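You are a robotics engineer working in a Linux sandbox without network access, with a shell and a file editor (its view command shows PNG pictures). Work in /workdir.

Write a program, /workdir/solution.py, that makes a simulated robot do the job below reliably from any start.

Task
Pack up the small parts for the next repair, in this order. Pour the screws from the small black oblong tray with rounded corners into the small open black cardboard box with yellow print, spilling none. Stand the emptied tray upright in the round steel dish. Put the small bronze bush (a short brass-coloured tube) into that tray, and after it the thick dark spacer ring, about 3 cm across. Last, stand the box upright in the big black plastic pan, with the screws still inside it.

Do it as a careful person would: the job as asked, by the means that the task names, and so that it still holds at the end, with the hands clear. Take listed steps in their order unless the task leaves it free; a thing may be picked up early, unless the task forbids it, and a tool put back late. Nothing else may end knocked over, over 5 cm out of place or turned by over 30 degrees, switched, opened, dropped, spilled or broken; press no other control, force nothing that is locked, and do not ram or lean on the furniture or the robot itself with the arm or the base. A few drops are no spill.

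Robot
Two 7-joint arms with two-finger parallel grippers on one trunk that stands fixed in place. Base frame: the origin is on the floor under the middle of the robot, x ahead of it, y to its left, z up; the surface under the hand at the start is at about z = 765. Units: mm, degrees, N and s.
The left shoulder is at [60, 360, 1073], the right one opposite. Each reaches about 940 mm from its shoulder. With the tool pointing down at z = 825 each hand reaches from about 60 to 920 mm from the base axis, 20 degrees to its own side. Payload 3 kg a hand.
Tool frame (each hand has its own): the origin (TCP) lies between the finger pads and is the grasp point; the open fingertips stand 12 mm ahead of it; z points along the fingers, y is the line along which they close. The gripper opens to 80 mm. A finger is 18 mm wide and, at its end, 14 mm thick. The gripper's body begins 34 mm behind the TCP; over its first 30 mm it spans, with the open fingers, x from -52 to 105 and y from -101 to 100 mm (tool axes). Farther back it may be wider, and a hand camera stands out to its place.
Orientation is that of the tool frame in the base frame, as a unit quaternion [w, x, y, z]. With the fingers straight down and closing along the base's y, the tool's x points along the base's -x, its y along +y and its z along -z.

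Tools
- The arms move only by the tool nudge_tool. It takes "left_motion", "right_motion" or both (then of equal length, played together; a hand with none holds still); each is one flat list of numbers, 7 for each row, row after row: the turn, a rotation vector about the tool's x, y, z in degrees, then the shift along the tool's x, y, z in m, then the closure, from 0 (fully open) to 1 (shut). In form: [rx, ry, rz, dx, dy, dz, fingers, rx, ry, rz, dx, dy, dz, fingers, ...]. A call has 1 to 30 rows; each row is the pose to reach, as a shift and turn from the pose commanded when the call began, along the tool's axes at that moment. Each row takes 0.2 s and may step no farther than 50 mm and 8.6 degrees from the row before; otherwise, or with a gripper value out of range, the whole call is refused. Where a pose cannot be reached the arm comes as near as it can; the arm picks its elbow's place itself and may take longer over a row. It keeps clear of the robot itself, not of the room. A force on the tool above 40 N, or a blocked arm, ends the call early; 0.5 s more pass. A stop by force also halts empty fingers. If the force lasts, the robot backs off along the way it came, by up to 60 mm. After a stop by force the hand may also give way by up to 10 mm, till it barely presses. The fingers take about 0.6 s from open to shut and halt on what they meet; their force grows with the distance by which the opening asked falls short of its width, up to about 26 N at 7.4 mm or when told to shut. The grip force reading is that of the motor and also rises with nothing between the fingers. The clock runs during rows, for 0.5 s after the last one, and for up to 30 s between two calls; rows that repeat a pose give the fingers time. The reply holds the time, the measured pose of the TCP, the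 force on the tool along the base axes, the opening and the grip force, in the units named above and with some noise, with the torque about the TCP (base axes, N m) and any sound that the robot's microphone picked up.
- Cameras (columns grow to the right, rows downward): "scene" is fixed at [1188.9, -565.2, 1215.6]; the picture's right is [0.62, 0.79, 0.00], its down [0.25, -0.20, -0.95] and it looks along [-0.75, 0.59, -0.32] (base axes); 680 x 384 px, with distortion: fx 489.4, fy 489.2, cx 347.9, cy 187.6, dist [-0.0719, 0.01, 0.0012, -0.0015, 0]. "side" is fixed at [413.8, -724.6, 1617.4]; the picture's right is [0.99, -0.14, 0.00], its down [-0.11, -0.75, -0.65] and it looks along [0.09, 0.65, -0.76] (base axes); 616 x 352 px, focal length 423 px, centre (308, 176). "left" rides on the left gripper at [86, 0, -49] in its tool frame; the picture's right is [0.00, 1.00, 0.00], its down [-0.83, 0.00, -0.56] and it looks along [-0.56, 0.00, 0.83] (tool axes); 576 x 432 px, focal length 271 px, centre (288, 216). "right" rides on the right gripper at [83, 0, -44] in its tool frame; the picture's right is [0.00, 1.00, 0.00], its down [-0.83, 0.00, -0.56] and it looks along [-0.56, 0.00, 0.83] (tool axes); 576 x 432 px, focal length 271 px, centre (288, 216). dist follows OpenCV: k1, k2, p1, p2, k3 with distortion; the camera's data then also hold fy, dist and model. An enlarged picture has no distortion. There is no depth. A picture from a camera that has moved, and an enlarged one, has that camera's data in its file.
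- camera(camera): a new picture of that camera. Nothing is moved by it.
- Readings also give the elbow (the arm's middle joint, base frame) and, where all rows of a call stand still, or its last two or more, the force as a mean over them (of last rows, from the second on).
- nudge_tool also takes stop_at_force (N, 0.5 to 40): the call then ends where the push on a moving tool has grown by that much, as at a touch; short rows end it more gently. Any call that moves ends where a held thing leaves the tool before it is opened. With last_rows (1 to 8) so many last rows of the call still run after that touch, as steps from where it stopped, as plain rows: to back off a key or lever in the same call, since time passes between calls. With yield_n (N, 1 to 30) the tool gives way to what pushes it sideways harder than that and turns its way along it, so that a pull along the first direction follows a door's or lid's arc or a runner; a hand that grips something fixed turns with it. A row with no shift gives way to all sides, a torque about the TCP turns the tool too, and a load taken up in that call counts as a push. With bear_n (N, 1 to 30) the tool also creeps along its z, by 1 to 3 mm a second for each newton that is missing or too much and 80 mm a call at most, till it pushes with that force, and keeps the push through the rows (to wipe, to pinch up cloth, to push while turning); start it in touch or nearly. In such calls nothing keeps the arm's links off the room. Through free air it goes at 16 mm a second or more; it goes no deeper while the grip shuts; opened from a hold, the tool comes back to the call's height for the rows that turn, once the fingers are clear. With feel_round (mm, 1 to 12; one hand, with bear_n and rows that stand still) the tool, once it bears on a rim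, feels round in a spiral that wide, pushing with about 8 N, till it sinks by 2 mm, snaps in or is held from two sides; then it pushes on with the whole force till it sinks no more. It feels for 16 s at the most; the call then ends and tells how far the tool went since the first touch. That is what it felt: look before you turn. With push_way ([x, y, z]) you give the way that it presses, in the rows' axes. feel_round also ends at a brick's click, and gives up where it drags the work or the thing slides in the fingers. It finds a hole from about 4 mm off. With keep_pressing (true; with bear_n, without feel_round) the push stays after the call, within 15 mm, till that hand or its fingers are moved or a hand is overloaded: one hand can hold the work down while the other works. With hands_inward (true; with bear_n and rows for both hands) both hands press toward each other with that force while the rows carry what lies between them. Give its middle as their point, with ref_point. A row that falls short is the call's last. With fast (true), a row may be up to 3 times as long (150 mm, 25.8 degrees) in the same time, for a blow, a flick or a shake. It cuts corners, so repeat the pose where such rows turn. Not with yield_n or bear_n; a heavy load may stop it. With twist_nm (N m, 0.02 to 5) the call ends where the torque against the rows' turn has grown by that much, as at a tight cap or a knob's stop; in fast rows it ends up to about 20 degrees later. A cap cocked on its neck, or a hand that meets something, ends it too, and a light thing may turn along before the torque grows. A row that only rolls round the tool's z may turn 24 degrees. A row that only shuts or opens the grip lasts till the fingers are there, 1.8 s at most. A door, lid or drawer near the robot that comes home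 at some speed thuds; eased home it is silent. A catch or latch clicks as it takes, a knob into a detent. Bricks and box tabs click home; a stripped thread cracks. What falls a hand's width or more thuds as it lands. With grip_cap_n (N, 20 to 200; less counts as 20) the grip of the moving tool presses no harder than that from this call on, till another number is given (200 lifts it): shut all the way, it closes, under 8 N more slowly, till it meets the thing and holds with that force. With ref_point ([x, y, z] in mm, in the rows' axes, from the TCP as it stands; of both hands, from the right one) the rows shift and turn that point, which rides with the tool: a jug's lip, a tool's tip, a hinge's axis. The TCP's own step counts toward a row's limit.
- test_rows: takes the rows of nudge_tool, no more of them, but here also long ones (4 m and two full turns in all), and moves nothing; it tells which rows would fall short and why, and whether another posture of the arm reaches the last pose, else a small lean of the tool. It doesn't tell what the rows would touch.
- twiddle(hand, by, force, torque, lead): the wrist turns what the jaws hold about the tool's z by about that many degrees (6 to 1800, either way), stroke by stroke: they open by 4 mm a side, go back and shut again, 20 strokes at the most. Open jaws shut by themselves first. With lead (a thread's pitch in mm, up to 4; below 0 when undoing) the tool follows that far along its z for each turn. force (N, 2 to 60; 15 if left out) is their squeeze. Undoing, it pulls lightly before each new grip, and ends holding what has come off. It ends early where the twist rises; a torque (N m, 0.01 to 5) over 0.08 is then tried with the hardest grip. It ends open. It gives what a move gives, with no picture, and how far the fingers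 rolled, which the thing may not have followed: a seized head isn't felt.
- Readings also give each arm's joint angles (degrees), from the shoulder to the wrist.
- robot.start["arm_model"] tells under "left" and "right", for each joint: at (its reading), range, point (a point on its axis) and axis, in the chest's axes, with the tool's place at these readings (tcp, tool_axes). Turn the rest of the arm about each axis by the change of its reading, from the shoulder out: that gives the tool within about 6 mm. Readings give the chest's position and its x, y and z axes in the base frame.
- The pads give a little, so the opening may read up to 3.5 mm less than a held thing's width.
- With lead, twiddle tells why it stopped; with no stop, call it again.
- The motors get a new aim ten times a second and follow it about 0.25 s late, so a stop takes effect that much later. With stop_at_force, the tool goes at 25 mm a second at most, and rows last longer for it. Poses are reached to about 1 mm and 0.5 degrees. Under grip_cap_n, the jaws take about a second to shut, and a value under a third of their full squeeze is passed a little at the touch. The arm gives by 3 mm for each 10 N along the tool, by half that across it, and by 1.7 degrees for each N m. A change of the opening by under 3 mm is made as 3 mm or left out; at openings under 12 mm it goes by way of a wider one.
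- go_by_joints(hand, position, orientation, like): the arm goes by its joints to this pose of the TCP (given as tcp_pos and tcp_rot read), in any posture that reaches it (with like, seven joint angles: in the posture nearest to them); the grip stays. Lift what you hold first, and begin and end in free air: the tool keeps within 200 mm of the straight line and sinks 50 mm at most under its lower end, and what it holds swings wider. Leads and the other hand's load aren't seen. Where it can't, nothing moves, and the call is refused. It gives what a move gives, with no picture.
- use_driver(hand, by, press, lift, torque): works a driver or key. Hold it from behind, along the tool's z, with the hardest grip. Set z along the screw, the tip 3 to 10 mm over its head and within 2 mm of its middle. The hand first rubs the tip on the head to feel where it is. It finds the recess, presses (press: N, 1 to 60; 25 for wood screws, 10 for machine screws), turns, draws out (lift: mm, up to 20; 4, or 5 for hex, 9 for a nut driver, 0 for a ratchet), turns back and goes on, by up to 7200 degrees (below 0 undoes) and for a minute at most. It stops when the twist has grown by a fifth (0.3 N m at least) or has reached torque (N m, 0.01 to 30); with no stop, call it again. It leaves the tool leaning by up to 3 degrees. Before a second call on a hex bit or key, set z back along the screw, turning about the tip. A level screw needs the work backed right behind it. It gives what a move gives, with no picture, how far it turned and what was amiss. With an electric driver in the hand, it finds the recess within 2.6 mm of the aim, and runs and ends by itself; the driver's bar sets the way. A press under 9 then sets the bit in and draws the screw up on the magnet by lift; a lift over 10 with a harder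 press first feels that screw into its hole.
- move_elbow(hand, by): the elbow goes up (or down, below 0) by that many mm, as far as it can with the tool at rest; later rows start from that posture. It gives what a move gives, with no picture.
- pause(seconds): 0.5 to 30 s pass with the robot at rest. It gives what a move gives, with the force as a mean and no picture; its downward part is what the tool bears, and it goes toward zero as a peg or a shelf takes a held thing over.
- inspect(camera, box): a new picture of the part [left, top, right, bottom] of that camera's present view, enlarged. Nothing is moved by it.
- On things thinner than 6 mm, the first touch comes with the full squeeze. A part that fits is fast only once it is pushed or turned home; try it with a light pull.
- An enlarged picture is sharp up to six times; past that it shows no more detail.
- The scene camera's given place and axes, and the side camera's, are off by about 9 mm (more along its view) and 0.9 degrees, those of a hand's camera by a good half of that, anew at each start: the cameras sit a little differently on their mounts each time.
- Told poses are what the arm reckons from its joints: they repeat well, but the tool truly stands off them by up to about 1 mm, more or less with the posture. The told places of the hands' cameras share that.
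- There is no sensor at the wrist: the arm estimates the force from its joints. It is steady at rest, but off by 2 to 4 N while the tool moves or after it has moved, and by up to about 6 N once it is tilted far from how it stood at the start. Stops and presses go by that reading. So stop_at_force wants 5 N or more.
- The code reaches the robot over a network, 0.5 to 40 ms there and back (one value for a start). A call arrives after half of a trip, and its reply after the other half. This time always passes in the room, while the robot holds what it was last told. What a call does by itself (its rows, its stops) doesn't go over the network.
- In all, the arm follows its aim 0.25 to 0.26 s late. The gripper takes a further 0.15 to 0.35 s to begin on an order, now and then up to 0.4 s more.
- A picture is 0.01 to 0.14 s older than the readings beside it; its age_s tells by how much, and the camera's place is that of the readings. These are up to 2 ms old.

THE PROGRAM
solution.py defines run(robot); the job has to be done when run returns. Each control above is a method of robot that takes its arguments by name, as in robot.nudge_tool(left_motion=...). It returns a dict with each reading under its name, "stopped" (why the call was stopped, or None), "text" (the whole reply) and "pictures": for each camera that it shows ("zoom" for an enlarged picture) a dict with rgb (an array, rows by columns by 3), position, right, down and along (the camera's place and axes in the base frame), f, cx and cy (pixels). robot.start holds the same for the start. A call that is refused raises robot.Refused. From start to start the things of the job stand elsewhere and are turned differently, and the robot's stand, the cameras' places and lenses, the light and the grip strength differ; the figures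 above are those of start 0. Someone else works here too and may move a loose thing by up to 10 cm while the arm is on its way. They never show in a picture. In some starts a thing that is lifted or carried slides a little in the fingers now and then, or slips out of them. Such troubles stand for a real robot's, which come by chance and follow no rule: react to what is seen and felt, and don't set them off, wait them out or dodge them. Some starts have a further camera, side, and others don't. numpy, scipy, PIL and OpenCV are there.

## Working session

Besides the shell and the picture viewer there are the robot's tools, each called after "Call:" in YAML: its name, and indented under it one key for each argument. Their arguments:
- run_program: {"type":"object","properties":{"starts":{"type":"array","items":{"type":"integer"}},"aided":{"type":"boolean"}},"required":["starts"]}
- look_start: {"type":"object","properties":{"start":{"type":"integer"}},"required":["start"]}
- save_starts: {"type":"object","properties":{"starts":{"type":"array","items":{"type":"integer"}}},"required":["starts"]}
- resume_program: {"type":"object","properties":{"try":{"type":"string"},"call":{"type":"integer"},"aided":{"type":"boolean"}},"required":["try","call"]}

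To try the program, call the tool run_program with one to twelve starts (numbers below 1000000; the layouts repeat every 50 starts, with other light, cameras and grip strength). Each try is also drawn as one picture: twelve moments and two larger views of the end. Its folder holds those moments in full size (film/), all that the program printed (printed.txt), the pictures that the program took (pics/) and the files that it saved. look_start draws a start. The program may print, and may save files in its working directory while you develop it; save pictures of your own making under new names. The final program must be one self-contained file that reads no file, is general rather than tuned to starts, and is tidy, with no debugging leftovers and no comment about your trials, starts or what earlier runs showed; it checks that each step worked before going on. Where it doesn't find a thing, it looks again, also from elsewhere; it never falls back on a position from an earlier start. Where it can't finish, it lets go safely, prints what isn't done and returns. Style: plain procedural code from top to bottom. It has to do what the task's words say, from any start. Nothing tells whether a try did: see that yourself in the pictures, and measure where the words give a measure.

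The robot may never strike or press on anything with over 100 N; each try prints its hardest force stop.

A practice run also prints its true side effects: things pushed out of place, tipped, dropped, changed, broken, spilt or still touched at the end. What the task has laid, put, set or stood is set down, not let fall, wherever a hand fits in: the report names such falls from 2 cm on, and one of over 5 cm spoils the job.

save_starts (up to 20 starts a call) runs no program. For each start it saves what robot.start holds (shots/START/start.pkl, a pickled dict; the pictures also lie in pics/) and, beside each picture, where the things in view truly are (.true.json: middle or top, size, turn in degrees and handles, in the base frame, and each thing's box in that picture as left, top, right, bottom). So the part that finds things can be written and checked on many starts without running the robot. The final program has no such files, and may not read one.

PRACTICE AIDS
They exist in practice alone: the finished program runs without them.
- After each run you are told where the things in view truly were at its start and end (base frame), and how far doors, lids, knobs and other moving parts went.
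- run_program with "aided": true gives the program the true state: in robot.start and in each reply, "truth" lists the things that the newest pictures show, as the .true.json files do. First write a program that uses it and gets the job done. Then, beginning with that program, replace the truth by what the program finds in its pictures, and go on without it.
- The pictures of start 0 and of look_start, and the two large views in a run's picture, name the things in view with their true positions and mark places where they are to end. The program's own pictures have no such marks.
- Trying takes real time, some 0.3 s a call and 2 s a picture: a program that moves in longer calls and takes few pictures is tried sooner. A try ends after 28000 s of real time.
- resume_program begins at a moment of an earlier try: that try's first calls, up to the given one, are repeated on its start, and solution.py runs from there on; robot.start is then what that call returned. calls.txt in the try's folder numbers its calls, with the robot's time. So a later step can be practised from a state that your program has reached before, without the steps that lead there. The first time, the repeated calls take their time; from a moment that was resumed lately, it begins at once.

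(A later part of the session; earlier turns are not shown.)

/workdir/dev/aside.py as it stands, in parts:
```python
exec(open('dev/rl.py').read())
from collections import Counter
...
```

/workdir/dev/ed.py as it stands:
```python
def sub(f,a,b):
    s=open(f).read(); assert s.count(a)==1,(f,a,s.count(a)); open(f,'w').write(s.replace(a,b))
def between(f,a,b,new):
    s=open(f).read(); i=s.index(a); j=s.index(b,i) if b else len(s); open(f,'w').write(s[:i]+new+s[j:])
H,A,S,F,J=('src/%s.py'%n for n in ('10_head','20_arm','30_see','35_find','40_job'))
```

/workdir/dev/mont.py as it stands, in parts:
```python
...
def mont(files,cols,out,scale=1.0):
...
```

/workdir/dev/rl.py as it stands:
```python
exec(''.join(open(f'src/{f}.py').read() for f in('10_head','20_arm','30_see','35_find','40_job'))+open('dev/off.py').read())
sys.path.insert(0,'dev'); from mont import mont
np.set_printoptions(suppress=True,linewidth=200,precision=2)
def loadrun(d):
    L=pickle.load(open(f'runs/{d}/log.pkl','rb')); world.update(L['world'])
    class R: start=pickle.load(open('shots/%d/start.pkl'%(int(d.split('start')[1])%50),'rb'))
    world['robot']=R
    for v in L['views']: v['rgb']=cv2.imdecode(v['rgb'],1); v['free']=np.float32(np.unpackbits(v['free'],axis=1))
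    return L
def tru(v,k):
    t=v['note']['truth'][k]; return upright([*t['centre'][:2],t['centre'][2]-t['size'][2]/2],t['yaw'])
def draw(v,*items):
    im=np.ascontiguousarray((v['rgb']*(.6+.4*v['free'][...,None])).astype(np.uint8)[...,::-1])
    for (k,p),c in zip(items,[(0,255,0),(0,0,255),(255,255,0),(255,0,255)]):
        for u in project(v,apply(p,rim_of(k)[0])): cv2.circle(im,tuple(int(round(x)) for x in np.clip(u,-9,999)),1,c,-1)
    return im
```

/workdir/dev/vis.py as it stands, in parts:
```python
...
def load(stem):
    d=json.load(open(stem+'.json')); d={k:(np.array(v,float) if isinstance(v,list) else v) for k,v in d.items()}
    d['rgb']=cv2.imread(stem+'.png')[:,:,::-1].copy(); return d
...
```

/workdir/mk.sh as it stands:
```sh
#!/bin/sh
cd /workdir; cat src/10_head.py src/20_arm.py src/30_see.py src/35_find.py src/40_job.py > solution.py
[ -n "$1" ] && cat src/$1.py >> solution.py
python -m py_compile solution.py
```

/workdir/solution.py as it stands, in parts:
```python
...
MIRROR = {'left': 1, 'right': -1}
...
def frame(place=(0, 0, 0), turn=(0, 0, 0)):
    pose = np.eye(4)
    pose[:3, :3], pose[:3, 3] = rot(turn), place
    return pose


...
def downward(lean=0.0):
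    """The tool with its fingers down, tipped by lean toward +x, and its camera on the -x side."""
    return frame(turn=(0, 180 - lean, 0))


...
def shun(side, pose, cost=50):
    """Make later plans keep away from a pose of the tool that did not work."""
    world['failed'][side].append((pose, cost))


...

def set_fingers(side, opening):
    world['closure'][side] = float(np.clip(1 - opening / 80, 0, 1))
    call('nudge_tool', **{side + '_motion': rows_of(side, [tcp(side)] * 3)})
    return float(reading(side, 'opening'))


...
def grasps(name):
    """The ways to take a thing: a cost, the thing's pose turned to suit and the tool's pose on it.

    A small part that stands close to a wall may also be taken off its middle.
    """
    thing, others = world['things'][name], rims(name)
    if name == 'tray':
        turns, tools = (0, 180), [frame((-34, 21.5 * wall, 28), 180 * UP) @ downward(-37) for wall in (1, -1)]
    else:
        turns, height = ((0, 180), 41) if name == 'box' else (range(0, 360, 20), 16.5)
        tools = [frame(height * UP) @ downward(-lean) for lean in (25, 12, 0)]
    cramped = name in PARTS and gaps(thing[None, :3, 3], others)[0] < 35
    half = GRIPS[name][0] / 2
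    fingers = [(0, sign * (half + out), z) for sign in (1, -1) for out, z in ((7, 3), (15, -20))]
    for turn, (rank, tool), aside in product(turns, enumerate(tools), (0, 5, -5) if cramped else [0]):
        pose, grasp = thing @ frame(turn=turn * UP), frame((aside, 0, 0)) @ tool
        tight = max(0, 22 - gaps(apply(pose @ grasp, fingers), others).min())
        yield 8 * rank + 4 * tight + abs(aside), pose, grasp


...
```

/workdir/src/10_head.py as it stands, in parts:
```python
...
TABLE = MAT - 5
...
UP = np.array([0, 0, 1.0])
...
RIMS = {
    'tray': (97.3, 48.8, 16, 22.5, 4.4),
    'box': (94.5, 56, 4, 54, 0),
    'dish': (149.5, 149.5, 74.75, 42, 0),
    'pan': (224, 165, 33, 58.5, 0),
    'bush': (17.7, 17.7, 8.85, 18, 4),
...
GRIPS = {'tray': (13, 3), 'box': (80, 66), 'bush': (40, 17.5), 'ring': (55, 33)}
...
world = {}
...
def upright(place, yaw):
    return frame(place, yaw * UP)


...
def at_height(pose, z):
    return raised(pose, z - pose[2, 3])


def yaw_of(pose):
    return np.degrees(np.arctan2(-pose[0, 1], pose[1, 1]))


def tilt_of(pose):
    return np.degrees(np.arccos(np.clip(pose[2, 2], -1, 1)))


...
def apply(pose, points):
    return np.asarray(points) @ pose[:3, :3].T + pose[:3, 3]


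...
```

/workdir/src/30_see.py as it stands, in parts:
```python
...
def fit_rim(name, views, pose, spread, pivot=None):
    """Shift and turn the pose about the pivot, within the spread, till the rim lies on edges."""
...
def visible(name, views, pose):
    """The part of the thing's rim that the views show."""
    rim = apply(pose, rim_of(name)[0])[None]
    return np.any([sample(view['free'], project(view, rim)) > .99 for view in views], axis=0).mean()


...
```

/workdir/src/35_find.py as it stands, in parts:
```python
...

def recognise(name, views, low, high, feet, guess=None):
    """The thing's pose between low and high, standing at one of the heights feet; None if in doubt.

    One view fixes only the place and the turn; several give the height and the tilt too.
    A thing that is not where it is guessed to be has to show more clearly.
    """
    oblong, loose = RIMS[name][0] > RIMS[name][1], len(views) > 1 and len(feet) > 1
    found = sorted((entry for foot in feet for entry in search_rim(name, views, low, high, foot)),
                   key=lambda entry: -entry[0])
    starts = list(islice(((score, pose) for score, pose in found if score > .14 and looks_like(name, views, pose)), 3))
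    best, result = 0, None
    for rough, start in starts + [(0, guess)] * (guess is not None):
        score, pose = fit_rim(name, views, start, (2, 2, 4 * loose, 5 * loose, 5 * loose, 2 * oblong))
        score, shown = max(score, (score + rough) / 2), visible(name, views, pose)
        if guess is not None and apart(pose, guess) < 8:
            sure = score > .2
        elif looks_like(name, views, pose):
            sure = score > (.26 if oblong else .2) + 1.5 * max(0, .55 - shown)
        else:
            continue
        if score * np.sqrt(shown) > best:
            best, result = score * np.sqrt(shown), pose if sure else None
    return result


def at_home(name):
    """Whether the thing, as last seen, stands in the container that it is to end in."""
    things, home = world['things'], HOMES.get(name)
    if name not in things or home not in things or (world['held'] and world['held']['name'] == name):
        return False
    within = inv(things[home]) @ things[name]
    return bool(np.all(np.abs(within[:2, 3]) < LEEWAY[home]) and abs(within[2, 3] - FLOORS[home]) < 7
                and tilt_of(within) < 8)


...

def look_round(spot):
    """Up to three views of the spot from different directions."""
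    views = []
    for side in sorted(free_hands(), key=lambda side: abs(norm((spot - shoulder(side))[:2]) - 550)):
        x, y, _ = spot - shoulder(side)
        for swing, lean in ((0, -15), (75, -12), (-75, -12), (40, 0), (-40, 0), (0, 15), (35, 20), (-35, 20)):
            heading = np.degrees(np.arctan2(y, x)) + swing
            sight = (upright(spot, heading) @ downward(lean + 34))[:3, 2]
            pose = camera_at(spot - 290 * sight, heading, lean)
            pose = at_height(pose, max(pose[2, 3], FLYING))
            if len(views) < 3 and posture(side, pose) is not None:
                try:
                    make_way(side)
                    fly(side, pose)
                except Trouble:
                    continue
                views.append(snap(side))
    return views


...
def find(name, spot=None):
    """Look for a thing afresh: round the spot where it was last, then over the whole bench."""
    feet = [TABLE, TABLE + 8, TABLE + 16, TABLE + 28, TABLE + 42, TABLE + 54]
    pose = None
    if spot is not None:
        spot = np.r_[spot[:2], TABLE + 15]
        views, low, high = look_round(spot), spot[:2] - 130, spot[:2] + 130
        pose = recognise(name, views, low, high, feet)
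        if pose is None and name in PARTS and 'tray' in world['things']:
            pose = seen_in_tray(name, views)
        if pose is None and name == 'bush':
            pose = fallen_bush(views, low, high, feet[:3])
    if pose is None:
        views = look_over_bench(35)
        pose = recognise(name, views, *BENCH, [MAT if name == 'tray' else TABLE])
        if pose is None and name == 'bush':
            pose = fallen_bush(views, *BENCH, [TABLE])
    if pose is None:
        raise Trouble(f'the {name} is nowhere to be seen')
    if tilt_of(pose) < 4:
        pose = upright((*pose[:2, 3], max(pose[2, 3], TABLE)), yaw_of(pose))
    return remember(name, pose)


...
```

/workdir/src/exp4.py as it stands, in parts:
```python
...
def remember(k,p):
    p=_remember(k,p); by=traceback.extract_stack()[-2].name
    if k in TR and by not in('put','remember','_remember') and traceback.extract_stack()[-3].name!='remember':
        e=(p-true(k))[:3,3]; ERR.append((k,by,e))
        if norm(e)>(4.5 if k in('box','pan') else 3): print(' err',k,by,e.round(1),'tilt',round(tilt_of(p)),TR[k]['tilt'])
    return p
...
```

View /tmp/b.png

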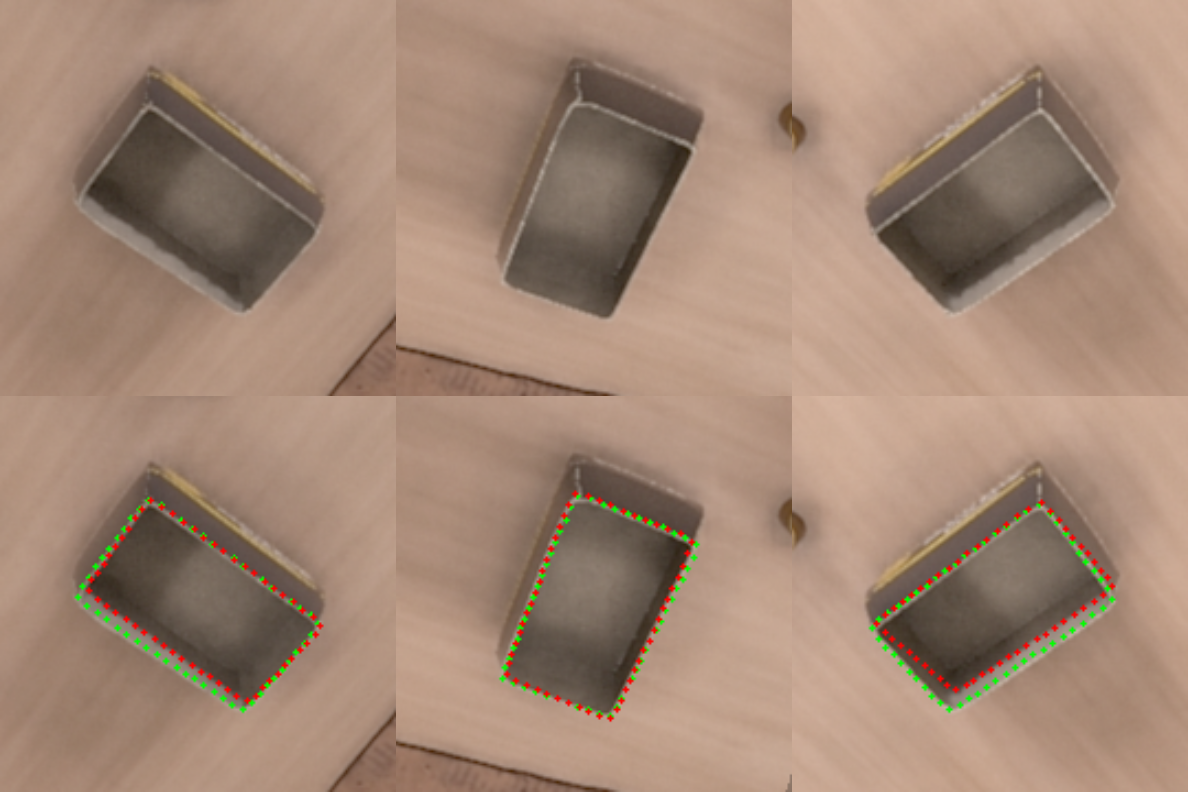

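```bash
cd /workdir && cp src/35_find.py /tmp/find_old.py && python - <<'E'
exec(open('dev/ed.py').read())
sub(F,'''        score, pose = fit_rim(name, views, start, (2, 2, 4 * loose, 5 * loose, 5 * loose, 2 * oblong))
''','''        score, pose = fit_rim(name, views, start, (2, 2, 4 * loose, 0, 0, 2 * oblong))
        if loose:
            tilted = fit_rim(name, views, start, (2, 2, 4, 5, 5, 2 * oblong))
            score, pose = tilted if tilted[0] > score + .02 else (score, pose)
''')
sub(F,"several give the height and the tilt too.","several give the height too, and a tilt if that fits clearly better.")
E
sed -n 16,26p src/35_find.py | cut -c1-130
cat > dev/ev3.py <<'E'
exec(open('dev/rl.py').read())
new=recognise
src=open('/tmp/find_old.py').read(); exec(src[src.index('def recognise'):src.index('def at_home')]); old=recognise
feet = [TABLE, TABLE + 8, TABLE + 16, TABLE + 28, TABLE + 42, TABLE + 54]
d=sys.argv[1]; L=loadrun(d); V=L['views']; i=0; done=set()
while i<len(V)-1:
    G=[]
    while i<len(V) and len(G)<3 and 'look_round' in V[i]['note']['by']: G.append(V[i]); i+=1
    if not G: i+=1
    if len(G)<2: continue
    v=G[-1]; world['things']=dict(v['note']['things'])
    for k,t in v['note']['truth'].items():
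        T=tru(v,k); key=(k,*np.round(t['centre'],-1),*np.round(v['told'][:3,3],-1))
        if key in done or (v['note']['held'] and v['note']['held']['name']==k) or min(visible(k,[w],T) for w in G)<.7: continue
        done.add(key); o=[]
        for f in (old,new):
            p=f(k,G,T[:2,3]-130,T[:2,3]+130,feet)
            o.append((999,-1) if p is None else (round(norm(apply(p,RIMS[k][3]/2*UP)-t['centre']),1),round(tilt_of(p))))
        print(d,k,t['tilt'],*o[0],*o[1])
E
nproc; ls -d runs/0{18,19,20,21,22,23,29,30}_start*/log.pkl | cut -d/ -f2 | OMP_NUM_THREADS=1 timeout 560 xargs -P 4 -n1 python dev/ev3.py > /tmp/ev3.txt 2>/tmp/ev3.err; tail -3 /tmp/ev3.err; wc -l /tmp/ev3.txt
```

```text
def recognise(name, views, low, high, feet, guess=None):
    """The thing's pose between low and high, standing at one of the heights feet; None if in doubt.

    One view fixes only the place and the turn; several give the height too, and a tilt if that fits clearly better.
    A thing that is not where it is guessed to be has to show more clearly.
    """
    oblong, loose = RIMS[name][0] > RIMS[name][1], len(views) > 1 and len(feet) > 1
    found = sorted((entry for foot in feet for entry in search_rim(name, views, low, high, foot)),
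                   key=lambda entry: -entry[0])
    starts = list(islice(((score, pose) for score, pose in found if score > .14 and looks_like(name, views, pose)), 3))
2
113 /tmp/ev3.txt
```

```bash
cd /workdir && python - <<'E'
import numpy as np
R=[l.split() for l in open('/tmp/ev3.txt')]
print(len({r[0] for r in R}),'runs; last',R[-1][0])
for k in ('tray','box','dish','pan','bush','ring'):
    A=np.array([[float(x) for x in r[2:]] for r in R if r[1]==k]); g=(A[:,1]<20)&(A[:,3]<20)&(A[:,0]<3)
    print(k,len(A),'level ones',g.sum(),'old err %.2f tilt %.1f | new err %.2f tilt %.1f'%tuple(A[g,1:].mean(0)))
for r in R:
    a=[float(x) for x in r[2:]]
    if a[0]>=3 or max(a[1],a[3])>4.5 or max(a[2],a[4])>=4: print(*r)
E
```

```text
22 runs; last 030_start139
tray 26 level ones 26 old err 1.49 tilt 3.7 | new err 1.53 tilt 2.2
box 14 level ones 12 old err 3.42 tilt 4.4 | new err 2.57 tilt 2.8
dish 20 level ones 20 old err 5.17 tilt 3.7 | new err 4.83 tilt 1.2
pan 2 level ones 2 old err 0.70 tilt 0.0 | new err 0.70 tilt 0.0
bush 37 level ones 25 old err 1.26 tilt 1.6 | new err 1.20 tilt 0.0
ring 14 level ones 10 old err 1.08 tilt 1.8 | new err 1.13 tilt 0.0
019_start14 box 0 4.7 3 4.7 3
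018_start19 tray 0 1.1 4 1.1 4
018_start19 dish 0 4.4 4 4.4 4
020_start34 box 0 4.5 4 4.5 4
020_start34 bush 0 4.1 5 3.5 0
021_start40 box 0 2.5 5 2.5 5
021_start42 box 0 2.8 5 2.8 5
021_start42 bush 0 0.9 5 0.2 0
022_start58 tray 0 0.9 7 0.9 7
022_start58 dish 0 5.1 4 1.1 0
022_start58 bush 180 999 -1 999 -1
022_start53 dish 0 4.4 6 1.2 0
022_start53 ring 180 0.8 2 1.0 0
022_start51 tray 0 1.4 4 1.4 4
022_start51 tray 0 1.4 4 1.4 4
022_start51 dish 0 4.8 3 10.4 0
022_start61 dish 0 7.8 6 1.5 0
022_start65 tray 0 2.0 4 2.0 4
022_start65 bush 90 999 -1 999 -1
022_start65 tray 0 2.4 5 2.4 5
022_start65 bush 90 999 -1 999 -1
022_start65 tray 0 1.5 5 2.0 0
022_start65 dish 0 4.7 4 5.7 0
022_start65 bush 90 999 -1 999 -1
023_start51 bush 90 999 -1 999 -1
023_start51 dish 0 6.6 5 10.7 0
023_start51 bush 90 999 -1 999 -1
023_start51 ring 90 999 -1 999 -1
023_start54 tray 0 0.9 4 0.9 4
023_start54 dish 0 4.1 6 10.8 0
023_start54 dish 0 6.6 5 2.2 0
022_start72 bush 90 999 -1 999 -1
022_start72 tray 0 0.7 4 0.7 4
022_start72 dish 0 4.7 4 4.7 4
022_start72 bush 90 999 -1 999 -1
022_start72 tray 0 0.4 4 0.4 4
022_start72 dish 0 4.1 4 1.2 0
022_start72 bush 90 999 -1 999 -1
022_start72 dish 0 5.0 4 1.6 0
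022_start72 bush 90 999 -1 999 -1
023_start58 box 0 3.2 5 3.2 5
023_start72 dish 0 4.8 4 4.8 4
029_start139 box 0 999 -1 999 -1
029_start139 box 0 999 -1 999 -1
023_start66 tray 0 2.3 5 2.3 5
023_start66 tray 0 1.5 5 1.4 0
023_start66 dish 0 5.1 5 5.1 5
023_start66 ring 33 3.3 5 4.0 0
023_start66 tray 0 2.0 4 1.9 0
023_start75 tray 0 1.3 6 1.3 6
023_start75 bush 90 999 -1 999 -1
023_start75 tray 0 2.1 5 2.1 5
023_start75 dish 0 9.1 1 8.7 0
023_start75 bush 90 999 -1 999 -1
023_start75 ring 90 999 -1 999 -1
030_start142 bush 0 0.6 5 0.8 0
030_start142 tray 0 0.5 5 1.5 0
030_start142 dish 0 7.2 5 7.2 5
030_start139 box 0 8.0 11 1.7 0
030_start139 box 0 4.8 8 1.0 0
030_start139 dish 0 10.7 2 10.7 2
```

```bash
cd /workdir && python - <<'E'
exec(open('dev/ed.py').read())
sub(F,"            score, pose = tilted if tilted[0] > score + .02 else (score, pose)\n","            if tilted[0] > score + .02 and tilt_of(tilted[1]) > 8:\n                score, pose = tilted\n")
sub(F,"several give the height too, and a tilt if that fits clearly better.","several give the height and a clear tilt too.")
sub(F,"    feet = [TABLE, TABLE + 8, TABLE + 16, TABLE + 28, TABLE + 42, TABLE + 54]\n","    feet = [TABLE + height for height in (0, 8, 16, 28, 42, 54)] if name in GRIPS else [TABLE]\n")
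sub(F,"""    if tilt_of(pose) < 4:
        pose = upright((*pose[:2, 3], max(pose[2, 3], TABLE)), yaw_of(pose))
    return remember(name, pose)""","""    return remember(name, at_height(pose, max(pose[2, 3], TABLE)))""")
sub('dev/ev3.py',"for f in (old,new):","for f in (new,):")
sub('dev/ev3.py',"T[:2,3]+130,feet)","T[:2,3]+130,feet if k in GRIPS else [TABLE])")
sub('dev/ev3.py',"*o[0],*o[1])","*o[0])")
E
ls -d runs/0{18,19,20,21,22,23,29,30}_start*/log.pkl | cut -d/ -f2 | OMP_NUM_THREADS=1 timeout 560 xargs -P 2 -n1 python dev/ev3.py > /tmp/ev4.txt 2>/tmp/ev3.err; tail -3 /tmp/ev3.err; python - <<'E'
import numpy as np
R=[l.split() for l in open('/tmp/ev4.txt')]
for k in ('tray','box','dish','pan','bush','ring'):
    A=np.array([[float(x) for x in r[2:]] for r in R if r[1]==k]); g=(A[:,1]<20)&(A[:,0]<3)
    print(k,len(A),'level ones',g.sum(),'err %.2f tilt %.1f'%tuple(A[g,1:].mean(0)),'max',A[g,1:].max(0))
for r in R:
    a=[float(x) for x in r[2:]]
    if a[0]<3 and (a[1]>4.5 or a[2]>=4): print(*r)
E
```

```text
tray 26 level ones 26 err 1.66 tilt 0.0 max [3.1 0. ]
box 14 level ones 12 err 1.97 tilt 0.0 max [5. 0.]
dish 20 level ones 20 err 1.31 tilt 0.0 max [2. 0.]
pan 2 level ones 2 err 0.65 tilt 0.0 max [0.8 0. ]
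bush 37 level ones 25 err 1.20 tilt 0.0 max [3.5 0. ]
ring 14 level ones 10 err 1.13 tilt 0.0 max [1.5 0. ]
019_start14 box 0 5.0 0
029_start139 box 0 999 -1
029_start139 box 0 999 -1
```

```bash
cd /workdir && ./mk.sh exp4
```

```text
(no output)
```

Call:
run_program:
  starts: [139,128]
  aided: true

```text
start 139: the program ran to its end; ended at 766 s after 408 calls; force stops 0; side effects: none; picture: runs/031_start139/film.png
truly, at the start (base frame, mm): screw tray middle [850.0, 24.0, 776.0], turned -28.0 degrees; box of wood screws middle [405.0, -82.0, 786.0], turned 1.0 degrees; screw middle [838.0, 22.0, 772.0], turned -4.0 degrees; screw middle [874.0, 9.0, 772.0], turned 46.0 degrees; steel parts dish middle [298.0, 113.0, 781.0], turned 98.0 degrees; bronze bush middle [337.0, -1.0, 769.0], turned 113.0 degrees; spacer ring middle [273.0, 301.0, 766.0], turned 132.0 degrees; drain pan middle [305.0, -450.0, 789.0], turned 40.0 degrees; compressor shaft middle [576.0, 254.0, 878.0], turned to -0.0 degrees (shut 0.0, open 360.0); compressor middle [580.0, 261.0, 820.0], turned -90.0 degrees; screwdriver middle [670.0, -151.0, 778.0], turned 17.0 degrees; socket wrench middle [534.0, 150.0, 768.0], turned 4.0 degrees; cold chisel middle [629.0, 183.0, 770.0], turned 1.0 degrees; long nose pliers handle middle [682.0, -178.0, 770.0], turned to 0.0 degrees (shut 0.0, open 32.0); long nose pliers middle [695.0, -191.0, 770.0], turned 14.0 degrees; hook pick middle [597.0, 119.0, 769.0], turned -32.0 degrees
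truly, at the end (base frame, mm): screw tray middle [299.0, 113.0, 785.0], turned 121.0 degrees; box of wood screws middle [322.0, -436.0, 790.0], turned 39.0 degrees; steel parts dish middle [298.0, 113.0, 781.0], turned 98.0 degrees; bronze bush middle [318.0, 84.0, 787.0], turned -116.0 degrees; spacer ring middle [295.0, 120.0, 784.0], turned 143.0 degrees; drain pan middle [305.0, -450.0, 789.0], turned 40.0 degrees
truly, parts that move: compressor shaft turns from 0 (shut) to 360 (open) degrees: -0 at the start, -0 to -0 on the way, -0 at the end; long nose pliers handle turns from 0 (shut) to 32 (open) degrees: 0 at the start, 0 to 0 on the way, 0 at the end; puller left jaw turns from -8 (shut) to 30 (open) degrees: -0 at the start, -0 to 0.6 on the way, 0.6 at the end; straight circlip pliers handle turns from 0 (shut) to 32 (open) degrees: 0 at the start, 0 to 0 on the way, 0 at the end; puller tip slides from -50 (shut) to 20 (open) mm: -0 at the start, -0 to -0 on the way, -0 at the end; puller right jaw turns from -8 (shut) to 30 (open) degrees: -0 at the start, -0 to 0.2 on the way, 0.2 at the end; puller screw turns from 0 (shut) to 360 (open) degrees: -0 at the start, -0 to -0 on the way, -0 at the end; second case latch turns from 0 (shut) to 100 (open) degrees: -0 at the start, -0 to -0 on the way, -0 at the end
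sidesteps 0
tray right 37 ;  err tray locate [-1.2  3.1  0. ] tilt 0 0
 err tray locate [-0.8  3.2  0. ] tilt 0 0
 STOP stopped in row 3 (right hand): the held thing left the tool; the comma 84.7 tray
Trouble: the tray has slipped out of the fingers.
 dropped tray [848.0, 27.0, 776.0] 0 tcp [809.  24. 805.]
 STOP stopped in row 1 (right hand): the held thing left the tool; the comma 86.9 None
tray right 37 ;  err tray locate [-2.   2.4  0.7] tilt 0 0
 err tray locate [-1.2  3.1  0.7] tilt 0 0
Trouble: the fingers did not close on the tray.
tray right 52 ;  err tray locate [-1.9  3.   1.3] tilt 0 0
 err tray locate [-1.9  2.3  1.3] tilt 0 0
Trouble: the fingers did not close on the tray.
tray left 63 ; Trouble: the fingers did not close on the tray.
tray right 67 ;  err tray locate [-2.   2.3  1. ] tilt 0 0
Trouble: the fingers did not close on the tray.
tray left 78 ; Trouble: the fingers did not close on the tray.
tray left 80 ;  past box 2.7 views 3
 past dish 2.2 views 3
 STOP stopped in row 9 (left hand): the held thing left the tool; the comman 402.4 tray
Trouble: the tray has slipped out of the fingers.
 dropped tray [357.0, 491.0, 771.0] 0 tcp [ 383.  432. 1036.]
tray left 10 ;  STOP stopped in row 22 (left hand): the held thing left the tool; the comma 444.9 tray
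Trouble: the tray has slipped out of the fingers.
 dropped tray [370.0, 538.0, 771.0] 0 tcp [ 390.  519. 1077.]
tray left 10 ;  STOP stopped in row 4 (left hand): the held thing left the tool; the comman 474.1 tray
Trouble: the tray has slipped out of the fingers.
 dropped tray [380.0, 531.0, 771.0] 0 tcp [392. 504. 850.]
tray left 9 ;  past dish 1.2 views 3
bush right 29 ;  past tray 1.3 views 3
ring right 18 ;  past tray 1.8 views 3
box right 115 ;  past pan 0.6 views 3
The job is done.
END (0, -1, 25, 0) (-35, -1, 13, 0) (8, 0, 10, 0) (22, 0, 30, 0)

start 128: the program ran to its end; ended at 538 s after 292 calls; force stops 0; side effects: none; picture: runs/031_start128/film.png
truly, at the start (base frame, mm): screw tray middle [900.0, 74.0, 776.0], turned -28.0 degrees; box of wood screws middle [454.0, -53.0, 786.0], turned -144.0 degrees; screw middle [888.0, 72.0, 772.0], turned -4.0 degrees; screw middle [924.0, 59.0, 772.0], turned 46.0 degrees; steel parts dish middle [365.0, 299.0, 781.0], turned -52.0 degrees; bronze bush middle [266.0, -152.0, 769.0], turned -155.0 degrees; spacer ring middle [508.0, 379.0, 766.0], turned 35.0 degrees; drain pan middle [348.0, -313.0, 789.0], turned 73.0 degrees; compressor shaft middle [626.0, 304.0, 878.0], turned to -0.0 degrees (shut 0.0, open 360.0); compressor middle [630.0, 311.0, 820.0], turned -90.0 degrees; socket wrench middle [584.0, 200.0, 768.0], turned 4.0 degrees; cold chisel middle [679.0, 234.0, 770.0], turned 1.0 degrees; hook pick middle [647.0, 169.0, 769.0], turned -32.0 degrees; 8 mm spanner middle [711.0, 174.0, 767.0], turned 147.0 degrees; short socket middle [765.0, 211.0, 776.0], turned 5.0 degrees; extension bar middle [664.0, 44.0, 770.0], turned -164.0 degrees
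truly, at the end (base frame, mm): screw tray middle [369.0, 297.0, 785.0], turned 119.0 degrees; box of wood screws middle [348.0, -315.0, 790.0], turned 72.0 degrees; screw middle [353.0, -315.0, 770.0], turned 131.0 degrees; screw middle [359.0, -354.0, 770.0], turned -98.0 degrees; screw middle [362.0, -306.0, 774.0], turned -28.0 degrees; screw middle [365.0, -342.0, 770.0], turned -32.0 degrees; steel parts dish middle [365.0, 299.0, 781.0], turned -52.0 degrees; bronze bush middle [387.0, 268.0, 787.0], turned 72.0 degrees; spacer ring middle [364.0, 305.0, 784.0], turned -75.0 degrees; drain pan middle [348.0, -313.0, 789.0], turned 73.0 degrees
truly, parts that move: compressor shaft turns from 0 (shut) to 360 (open) degrees: -0 at the start, -0 to -0 on the way, -0 at the end; puller left jaw turns from -8 (shut) to 30 (open) degrees: -0 at the start, -0 to 0.5 on the way, 0.5 at the end; puller tip slides from -50 (shut) to 20 (open) mm: -0 at the start, -0 to -0 on the way, -0 at the end; long nose pliers handle turns from 0 (shut) to 32 (open) degrees: 0 at the start, 0 to 0 on the way, 0 at the end; pulley bearing turns from 0 (shut) to 360 (open) degrees: -0 at the start, -0 to -0 on the way, -0 at the end; puller right jaw turns from -8 (shut) to 30 (open) degrees: -0 at the start, -0 to 0.1 on the way, 0.1 at the end; puller screw turns from 0 (shut) to 360 (open) degrees: -0 at the start, -0 to -0 on the way, -0 at the end; straight circlip pliers handle turns from 0 (shut) to 32 (open) degrees: 0 at the start, 0 to 0 on the way, 0 at the end
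sidesteps 0
tray left 109 ;  past box 2.6 views 3
 past dish 1.6 views 3
bush left 26 ;  past tray 2.1 views 3
ring left 43 ;  past tray 2.3 views 3
Trouble: the ring did not come to stand where it should.
ring right 14 ;  past tray 2.7 views 3
box left 20 ;  past pan 0.6 views 3
The job is done.
END (4, 2, 25, 0) (-34, -2, 13, 0) (9, 0, 10, 0) (-2, -1, 30, 0)
```

```bash
cd /workdir && cat > /tmp/t.py <<'E'
exec(open('dev/rl.py').read())
L=loadrun('031_start139')
for c,t,l,r,lo,ro,tr,held,ex in L['log']:
    if c=='camera' or not(76<t<215 ): continue
    s,p,o=('left',l,lo) if l[2,3]<r[2,3] else ('right',r,ro)
    if p[2,3]<815: print(c[:6],t,s,p[:3,3].round(1),o,np.array(ex[s][1]),held)
V=[v for v in L['views'] if 'pick' in v['note']['by'] and 76<v['note']['clock']<215 and 'confirm' not in v['note']['by']]
print([(v['note']['clock'],v['side']) for v in V])
ims=[]
for v in V[:8]:
    T=tru(v,'tray'); print(v['note']['clock'],T[:3,3],round(yaw_of(T)),[apply(inv(T),s['centre']).round().astype(int).tolist() for s in v['note']['screws']])
    im=np.uint8(255*(v['rgb'][...,::-1]/255.)**.6)[100:432,128:448].copy(); cv2.putText(im,str(v['note']['clock']),(5,20),0,.7,(0,255,255),2); ims.append(im)
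mont(ims,4,'/tmp/b.png')
E
python /tmp/t.py
```

```text
nudge_ 81.8 right [809.6  24.8 793.5] 12.7 [-1.7 -0.9  4.6] None
nudge_ 83.1 right [809.7  24.6 793.7] 2.5 [-1.7 -0.9  4.1] None
nudge_ 84.7 right [808.9  24.1 805.3] 0.0 [-2.6  0.6  1.3] tray
pause 86.2 right [808.9  24.2 805.2] 0.0 [-2.5  0.5  1.3] tray
nudge_ 86.9 right [808.5  23.9 814.9] 0.0 [-1.5 -0.1  2. ] None
nudge_ 125.4 right [807.1  27.1 796.5] 13.1 [-0.8  0.7  3. ] None
pause 126.9 right [807.1  27.1 796.5] 13.1 [-0.6  0.4  3. ] None
nudge_ 128.0 right [807.1  27.1 796.5] 13.1 [-0.7  0.8  3.1] None
nudge_ 166.2 right [806.1  26.  796.9] 13.1 [-2.4 -1.2  2.6] None
pause 167.7 right [806.2  26.1 796.9] 13.1 [-2.3 -1.1  2.6] None
nudge_ 168.8 right [806.2  26.1 796.9] 13.1 [-2.1 -1.   2.6] None
nudge_ 205.1 left [806.7  24.7 796.5] 12.9 [-0.2 -0.3  5. ] None
nudge_ 206.2 left [806.7  24.7 796.5] 12.9 [-0.3 -0.2  5.1] None
[(77.7, 'right'), (120.7, 'right'), (161.8, 'right'), (201.1, 'left')]
77.7 [850.  24. 765.] -28 [[-31, 4, 7], [-10, -7, 7], [4, 9, 7], [28, -2, 7]]
120.7 [848.  27. 765.] -28 [[-30, 2, 7], [-10, -9, 7], [5, 8, 7], [29, -3, 7]]
161.8 [848.  27. 765.] -28 [[-30, 2, 7], [-10, -9, 7], [5, 8, 7], [29, -3, 7]]
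201.1 [848.  27. 765.] -28 [[-30, 2, 7], [-10, -9, 7], [5, 8, 7], [29, -3, 7]]
```

View /tmp/b.png

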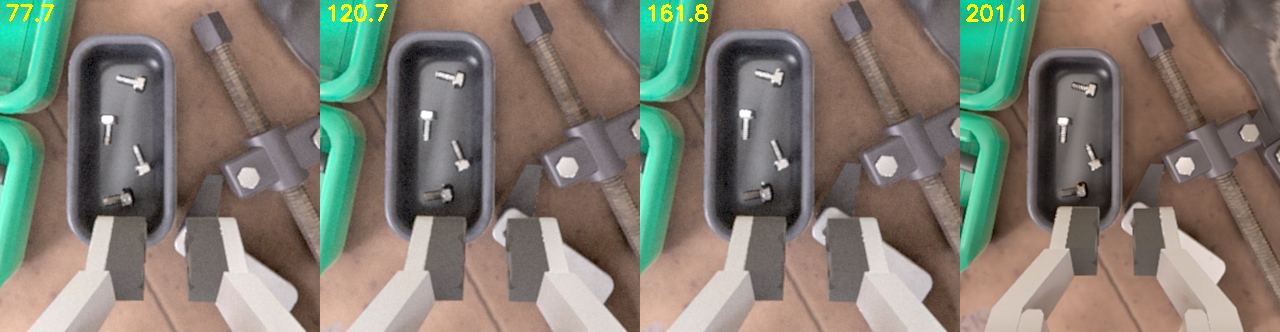

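```bash
cd /workdir && cat > /tmp/t.py <<'E'
exec(open('dev/rl.py').read())
L=loadrun('031_start139'); last=None
for c,t,l,r,lo,ro,tr,held,ex in L['log']:
    if not(215<t<560): continue
    s,p,o=('left',l,lo) if held or l[2,3]<r[2,3] else ('right',r,ro)
    T=[x for x in tr or [] if x['name']=='screw tray']
    if c=='nudge_tool' and (held or p[2,3]<800) and not(held and norm(p-last)<.5): print(t,s,p[:3,3].round(1),round(tilt_of(p)),o,np.array(ex[s][1]),held,(apply(inv(p),T[0]['centre']).round(1),T[0]['tilt']) if T else '')
    last=p
E
python /tmp/t.py
```

```text
240.8 right [806.   26.1 796.8] 143 13.1 [-2.3  0.2  2.6] None (array([ 16.9, -20.1,  38.9]), 0)
243.4 right [806.1  26.1 796.8] 143 13.1 [-2.2  0.3  2.2] None (array([ 16.8, -20. ,  38.8]), 0)
277.4 left [806.3  24.2 796.6] 143 12.9 [0.6 0.6 4.4] None (array([ 16. , -22. ,  37.8]), 0)
278.6 left [806.3  24.3 796.5] 143 12.9 [0.7 0.5 4.6] None (array([ 16.1, -21.9,  37.8]), 0)
310.6 left [826.4  62.5 794.4] 143 12.9 [-1.6 -0.4  2.1] None (array([17.6, 21.5, 35.9]), 0)
311.9 left [826.5  62.4 794.5] 143 2.5 [-1.5 -0.2  2. ] None (array([17.4, 21.5, 35.9]), 0)
312.8 left [826.2  62.6 805.9] 143 2.5 [-0.5  1.2 -0.3] tray (array([17.7, 21.4, 35.9]), 1)
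314.1 left [826.1  62.9 855.7] 143 2.5 [ 0.4 -0.5 -2. ] tray (array([17.5, 21.7, 36.6]), 1)
319.8 left [ 443.9 -143.7  868.6] 142 2.5 [-0.7  0.   0.5] tray (array([16.8, 21.8, 36.3]), 1)
321.1 left [ 388.1 -168.9  869.9] 143 2.5 [-0.1 -0.4  0.6] tray (array([17. , 21. , 36.2]), 0)
326.9 left [ 397.   269.3 1011. ] 143 2.5 [-1.3 -0.4  0. ] tray (array([15.6, 21.3, 37. ]), 2)
330.6 left [ 402.1  582.9 1111.4] 143 2.5 [-2.5  0.8  2.4] tray (array([16.2, 21.3, 37. ]), 2)
348.6 left [394.4 143.1 971.5] 143 2.5 [-0.3 -0.4  1.2] tray (array([16. , 21.4, 36.8]), 2)
352.3 left [ 385.9 -169.8  871.8] 142 2.5 [-0.3 -1.1  1. ] tray (array([14.4, 21.3, 38.7]), 5)
355.4 left [ 386.2 -161.7  894.8] 165 2.5 [-0.5 -1.  -0.3] tray (array([12.9, 21.3, 39.8]), 30)
361.1 left [384.4 -81.5 911.3] 136 2.5 [-0.7  0.6 -0.5] tray (array([12.4, 21.6, 39.3]), 89)
362.0 left [382.9 -74.3 909.8] 131 2.5 [-1.5 -0.4 -0.2] tray (array([13. , 20.7, 39.4]), 94)
366.9 left [383.5 -37.4 891.6] 102 2.5 [-2.  -0.6  2.5] tray (array([12.4, 21.1, 39.4]), 123)
367.8 left [382.1 -34.3 889.7] 100 2.5 [-1.1  0.5  1.5] tray (array([12.8, 21.2, 40. ]), 125)
372.7 left [ 385.3 -153.5  906.3] 169 2.5 [-0.1  1.2  0.9] tray (array([12.6, 21.4, 39.3]), 34)
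377.9 left [299.3  68.1 858.7] 132 2.5 [-2.3  0.7  2.9] tray (array([12.7, 21.3, 39.9]), 3)
383.9 left [ 390.5  518.  1079.9] 132 2.5 [-3.2 -0.3  2.4] tray (array([12.7, 21.5, 40. ]), 3)
385.2 left [ 403.2  581.8 1110.3] 132 2.5 [-1.1 -1.1  0.6] tray (array([12.5, 21.6, 39. ]), 3)
402.4 left [ 383.2  432.1 1035.7] 132 0.0 [-0.8  1.2  2.3] tray (array([-149.3,   39.8,  187.7]), 7)
430.3 left [378.5 456.2 788.7] 143 13.1 [-0.3  1.2  1.5] None (array([16.7, 22.3, 34.8]), 0)
431.6 left [378.6 456.3 788.2] 143 2.5 [-0.9  1.3  1.3] None (array([17.9, 21.9, 33.7]), 0)
432.7 left [378.6 456.7 800.7] 143 2.5 [-1.4  0.4 -0.5] tray (array([17.3, 21.8, 33.9]), 0)
434.0 left [377.9 455.4 849.9] 143 2.5 [-1.   2.1  0.6] tray (array([17.1, 20.8, 34.2]), 0)
439.2 left [309.   74.8 858.4] 143 2.5 [-1.3  1.8  2.4] tray (array([17.6, 21. , 33.9]), 0)
444.9 left [ 389.3  518.7 1076.9] 143 0.0 [-1.9  1.5  1.3] tray (array([-159.2,    8.3,  252.9]), 10)
470.2 left [391.7 503.9 788.5] 143 13.1 [-1.   0.3  2. ] None (array([16.8, 21.7, 34.5]), 0)
471.7 left [391.7 503.9 788.6] 143 2.5 [-0.9  0.4  1.9] None (array([16.7, 21.6, 34.6]), 0)
472.8 left [393.  504.  800.6] 143 2.5 [0.3 1.8 0.4] tray (array([16.9, 21.4, 34.7]), 0)
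474.1 left [392.5 503.7 850.4] 143 0.0 [-0.9  1.5  1.7] tray (array([-29.2,  19.4,  77.3]), 0)
501.7 left [404.5 497.4 788.7] 143 13.1 [-0.1  0.5  2. ] None (array([17.7, 21.3, 35.7]), 0)
503.2 left [404.5 497.4 788.8] 143 2.5 [-1.4  0.9  1.9] None (array([18.1, 21.4, 35.5]), 0)
504.3 left [403.1 497.4 801.3] 143 2.5 [-2.6 -0.5 -1.1] tray (array([17.7, 21.3, 35.2]), 1)
505.6 left [404.  497.1 850.4] 143 2.5 [-1.7  1.   1.3] tray (array([17.8, 21.7, 35.2]), 0)
510.9 left [309.5  74.4 857.7] 143 2.5 [-1.4  0.6  1.5] tray (array([15.5, 21. , 37.6]), 4)
516.8 left [ 390.   519.8 1081.5] 139 2.5 [-1.9  0.2  0.2] tray (array([15.7, 21.4, 37.2]), 0)
518.1 left [ 400.9  584.1 1111.1] 139 2.5 [-0.8 -1.5  2. ] tray (array([15.5, 21.8, 37.6]), 0)
537.5 left [312.2 135.3 898.5] 138 2.5 [-1.2  0.   2.2] tray (array([15.8, 21.5, 37.8]), 1)
538.9 left [298.2  70.1 860.3] 139 2.5 [-2.7 -0.5  2.8] tray (array([15.1, 20.8, 37.8]), 0)
540.0 left [298.3  70.8 835.6] 138 2.5 [-1.   0.6  1.7] tray (array([15.7, 21.1, 37.4]), 0)
543.0 left [298.6  70.4 803.4] 138 2.5 [-1.   0.3  2.5] tray (array([15.6, 21.7, 37.4]), 1)
```

```bash
cd /workdir; cat > /tmp/t.py <<'E'
exec(open('dev/rl.py').read())
out=[]
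for d in sorted(glob.glob('runs/0[12]*_start*/log.pkl')):
    if int(d[5:8])<19: continue
    L=pickle.load(open(d,'rb')); G=L['log']
    i=next((i for i,g in enumerate(G) if g[7]=='tray'),None)
    if i is None: continue
    c,t,l,r,lo,ro,tr,held,ex=G[i-2] if G[i-2][0]!='pause' else G[i-3]
    s,p=('left',l) if l[2,3]<r[2,3] else ('right',r)
    v=[v for v in L['views'] if v['note']['clock']<t][-1]; T=tru(v,'tray')
    q=apply(inv(T),p[:3,3]); out.append((*q,ex[s][1][2],any(g[0]=='pause' for g in G[i-3:i])))
A=np.array(out); print(len(A))
for w in (-1,1):
    B=A[np.sign(A[:,1])==w]; print('wall',w,len(B),'mean',B.mean(0),'sd',B.std(0),'max',B.max(0))
B=A[A[:,1]<0]; print(B[np.argsort(B[:,0])][:,:4].round(1).tolist())
E
python /tmp/t.py
```

```text
49
wall -1 42 mean [-34.95 -20.59  28.68   2.3    0.  ] sd [1.01 1.18 0.35 1.41 0.  ] max [-32.75 -17.91  29.2    5.3    0.  ]
wall 1 7 mean [-35.04  21.98  27.9    0.1    0.  ] sd [0.84 1.06 0.5  1.81 0.  ] max [-33.48  23.7   28.8    3.6    0.  ]
[[-37.5, -19.0, 29.2, 2.8], [-36.4, -20.5, 28.7, 0.6], [-36.3, -22.9, 29.1, 3.2], [-36.1, -20.0, 28.9, 4.8], [-36.1, -21.0, 28.6, 2.0], [-36.0, -18.8, 28.8, 3.4], [-35.9, -20.3, 28.6, 2.3], [-35.8, -20.0, 28.7, 1.2], [-35.8, -20.0, 29.2, 1.0], [-35.7, -21.8, 28.4, 1.9], [-35.7, -21.1, 28.3, 2.0], [-35.6, -21.8, 27.9, 0.5], [-35.6, -20.3, 27.9, 1.6], [-35.5, -20.5, 28.9, 4.8], [-35.5, -20.6, 28.9, 0.3], [-35.4, -19.4, 28.5, 0.1], [-35.4, -19.6, 28.6, 1.0], [-35.3, -19.4, 28.7, 2.5], [-35.3, -21.4, 28.9, 2.3], [-35.2, -20.0, 28.3, 3.1], [-35.1, -21.4, 29.1, 5.3], [-35.1, -19.9, 28.3, 0.0], [-34.9, -24.6, 28.7, 4.2], [-34.9, -20.0, 28.6, 2.9], [-34.8, -21.5, 27.9, 2.7], [-34.8, -21.7, 28.3, 3.9], [-34.8, -17.9, 28.3, 3.0], [-34.6, -19.2, 28.3, 2.4], [-34.4, -19.7, 29.0, 3.9], [-34.2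, -20.0, 28.4, 1.4], [-34.2, -21.8, 28.9, 4.6], [-34.1, -21.7, 28.6, 1.0], [-34.0, -19.9, 28.7, 2.4], [-33.8, -22.2, 28.3, 0.4], [-33.8, -20.0, 29.0, 1.5], [-33.7, -20.1, 28.9, 2.2], [-33.7, -20.2, 29.1, 2.3], [-33.7, -20.2, 29.1, 4.0], [-33.6, -21.5, 28.8, 0.9], [-33.5, -21.0, 29.0, 0.4], [-33.2, -21.1, 29.0, 3.9], [-32.8, -21.3, 29.0, 1.8]]
```

```bash
cd /workdir && python - <<'E'
exec(open('dev/ed.py').read())
sub(J,"frame((-34, 21.5 * wall, 28), 180 * UP) @ downward(-37) for wall in (1, -1)]","frame((-32.5, 21.5 * wall, 28), 180 * UP) @ downward(-37) for wall in (1, -1)]")
sub(J,"""        set_fingers(side, opening)
        shun(side, goal, 15)
""","""        set_fingers(side, opening)
        for hand in MIRROR:
            shun(hand, goal, 25)
""")
E
./mk.sh && diff solution_v1.py solution.py; awk 'length>120' solution.py; python -m pyflakes solution.py 2>/dev/null; cp solution.py solution_v2.py
```

```text
30a31,34
> # Where a loaded hand steps to see past its load: ahead, aside, up.
> SIDESTEPS = ((0, 80, 50), (110, 0, 120), (60, 130, 120), (60, -130, 120), (-70, 120, 100), (-70, -120, 100),
>              (-40, 0, 100))
> 
680c684
<     One view fixes only the place and the turn; several give the height and the tilt too.
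---
>     One view fixes only the place and the turn; several give the height and a clear tilt too.
689c693,697
<         score, pose = fit_rim(name, views, start, (2, 2, 4 * loose, 5 * loose, 5 * loose, 2 * oblong))
---
>         score, pose = fit_rim(name, views, start, (2, 2, 4 * loose, 0, 0, 2 * oblong))
>         if loose:
>             tilted = fit_rim(name, views, start, (2, 2, 4, 5, 5, 2 * oblong))
>             if tilted[0] > score + .02 and tilt_of(tilted[1]) > 8:
>                 score, pose = tilted
780c788
<     feet = [TABLE, TABLE + 8, TABLE + 16, TABLE + 28, TABLE + 42, TABLE + 54]
---
>     feet = [TABLE + height for height in (0, 8, 16, 28, 42, 54)] if name in GRIPS else [TABLE]
797,799c805
<     if tilt_of(pose) < 4:
<         pose = upright((*pose[:2, 3], max(pose[2, 3], TABLE)), yaw_of(pose))
<     return remember(name, pose)
---
>     return remember(name, at_height(pose, max(pose[2, 3], TABLE)))
890c896
<         turns, tools = (0, 180), [frame((-34, 21.5 * wall, 28), 180 * UP) @ downward(-37) for wall in (1, -1)]
---
>         turns, tools = (0, 180), [frame((-32.5, 21.5 * wall, 28), 180 * UP) @ downward(-37) for wall in (1, -1)]
974c980,981
<         shun(side, goal, 15)
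---
>         for hand in MIRROR:
>             shun(hand, goal, 25)
1001,1002c1008,1009
<     """Step aside with the held thing till the target shows; tell how far that was off."""
<     side, name = world['held']['side'], world['held']['name']
---
>     """Step aside with the held thing till the target shows, or look with the free hand; tell how far it was off."""
>     side, name, before = world['held']['side'], world['held']['name'], world['things'][target]
1004,1005c1011,1012
<     for back, aside, height in ((0, 80, 50), (110, 0, 120), (60, 130, 120), (60, -130, 120)):
<         pose = frame(rot(yaw_of(start) * UP) @ (back, aside * outward, height)) @ start
---
>     for ahead, aside, height in SIDESTEPS:
>         pose = frame(rot(yaw_of(start) * UP) @ (ahead, aside * outward, height)) @ start
1012,1013c1019,1028
<     miss(target)
<     raise Trouble(f'the {target} is not where it was')
---
>     carry(None, out_of_the_way)
>     off = apart(find(target, before[:3, 3]), before)
>     make_way()
>     return off
> 
> 
> def out_of_the_way(hold):
>     """Goals for holding a thing up on the hand's own side."""
>     place = (380, 620 * MIRROR[hold['side']], TABLE + 320)
>     return [(0, [upright(place, yaw) @ hold['grasp']], None) for yaw in range(0, 360, 30)]
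1055a1071
>         shun(side, tcp(side), 15)
1264,1265c1280,1283
<     if world['held'] and world['held']['awry']:
<         set_down()
---
>     if world['held']:
>         make_way()
>         if world['held']['awry']:
>             set_down()
```

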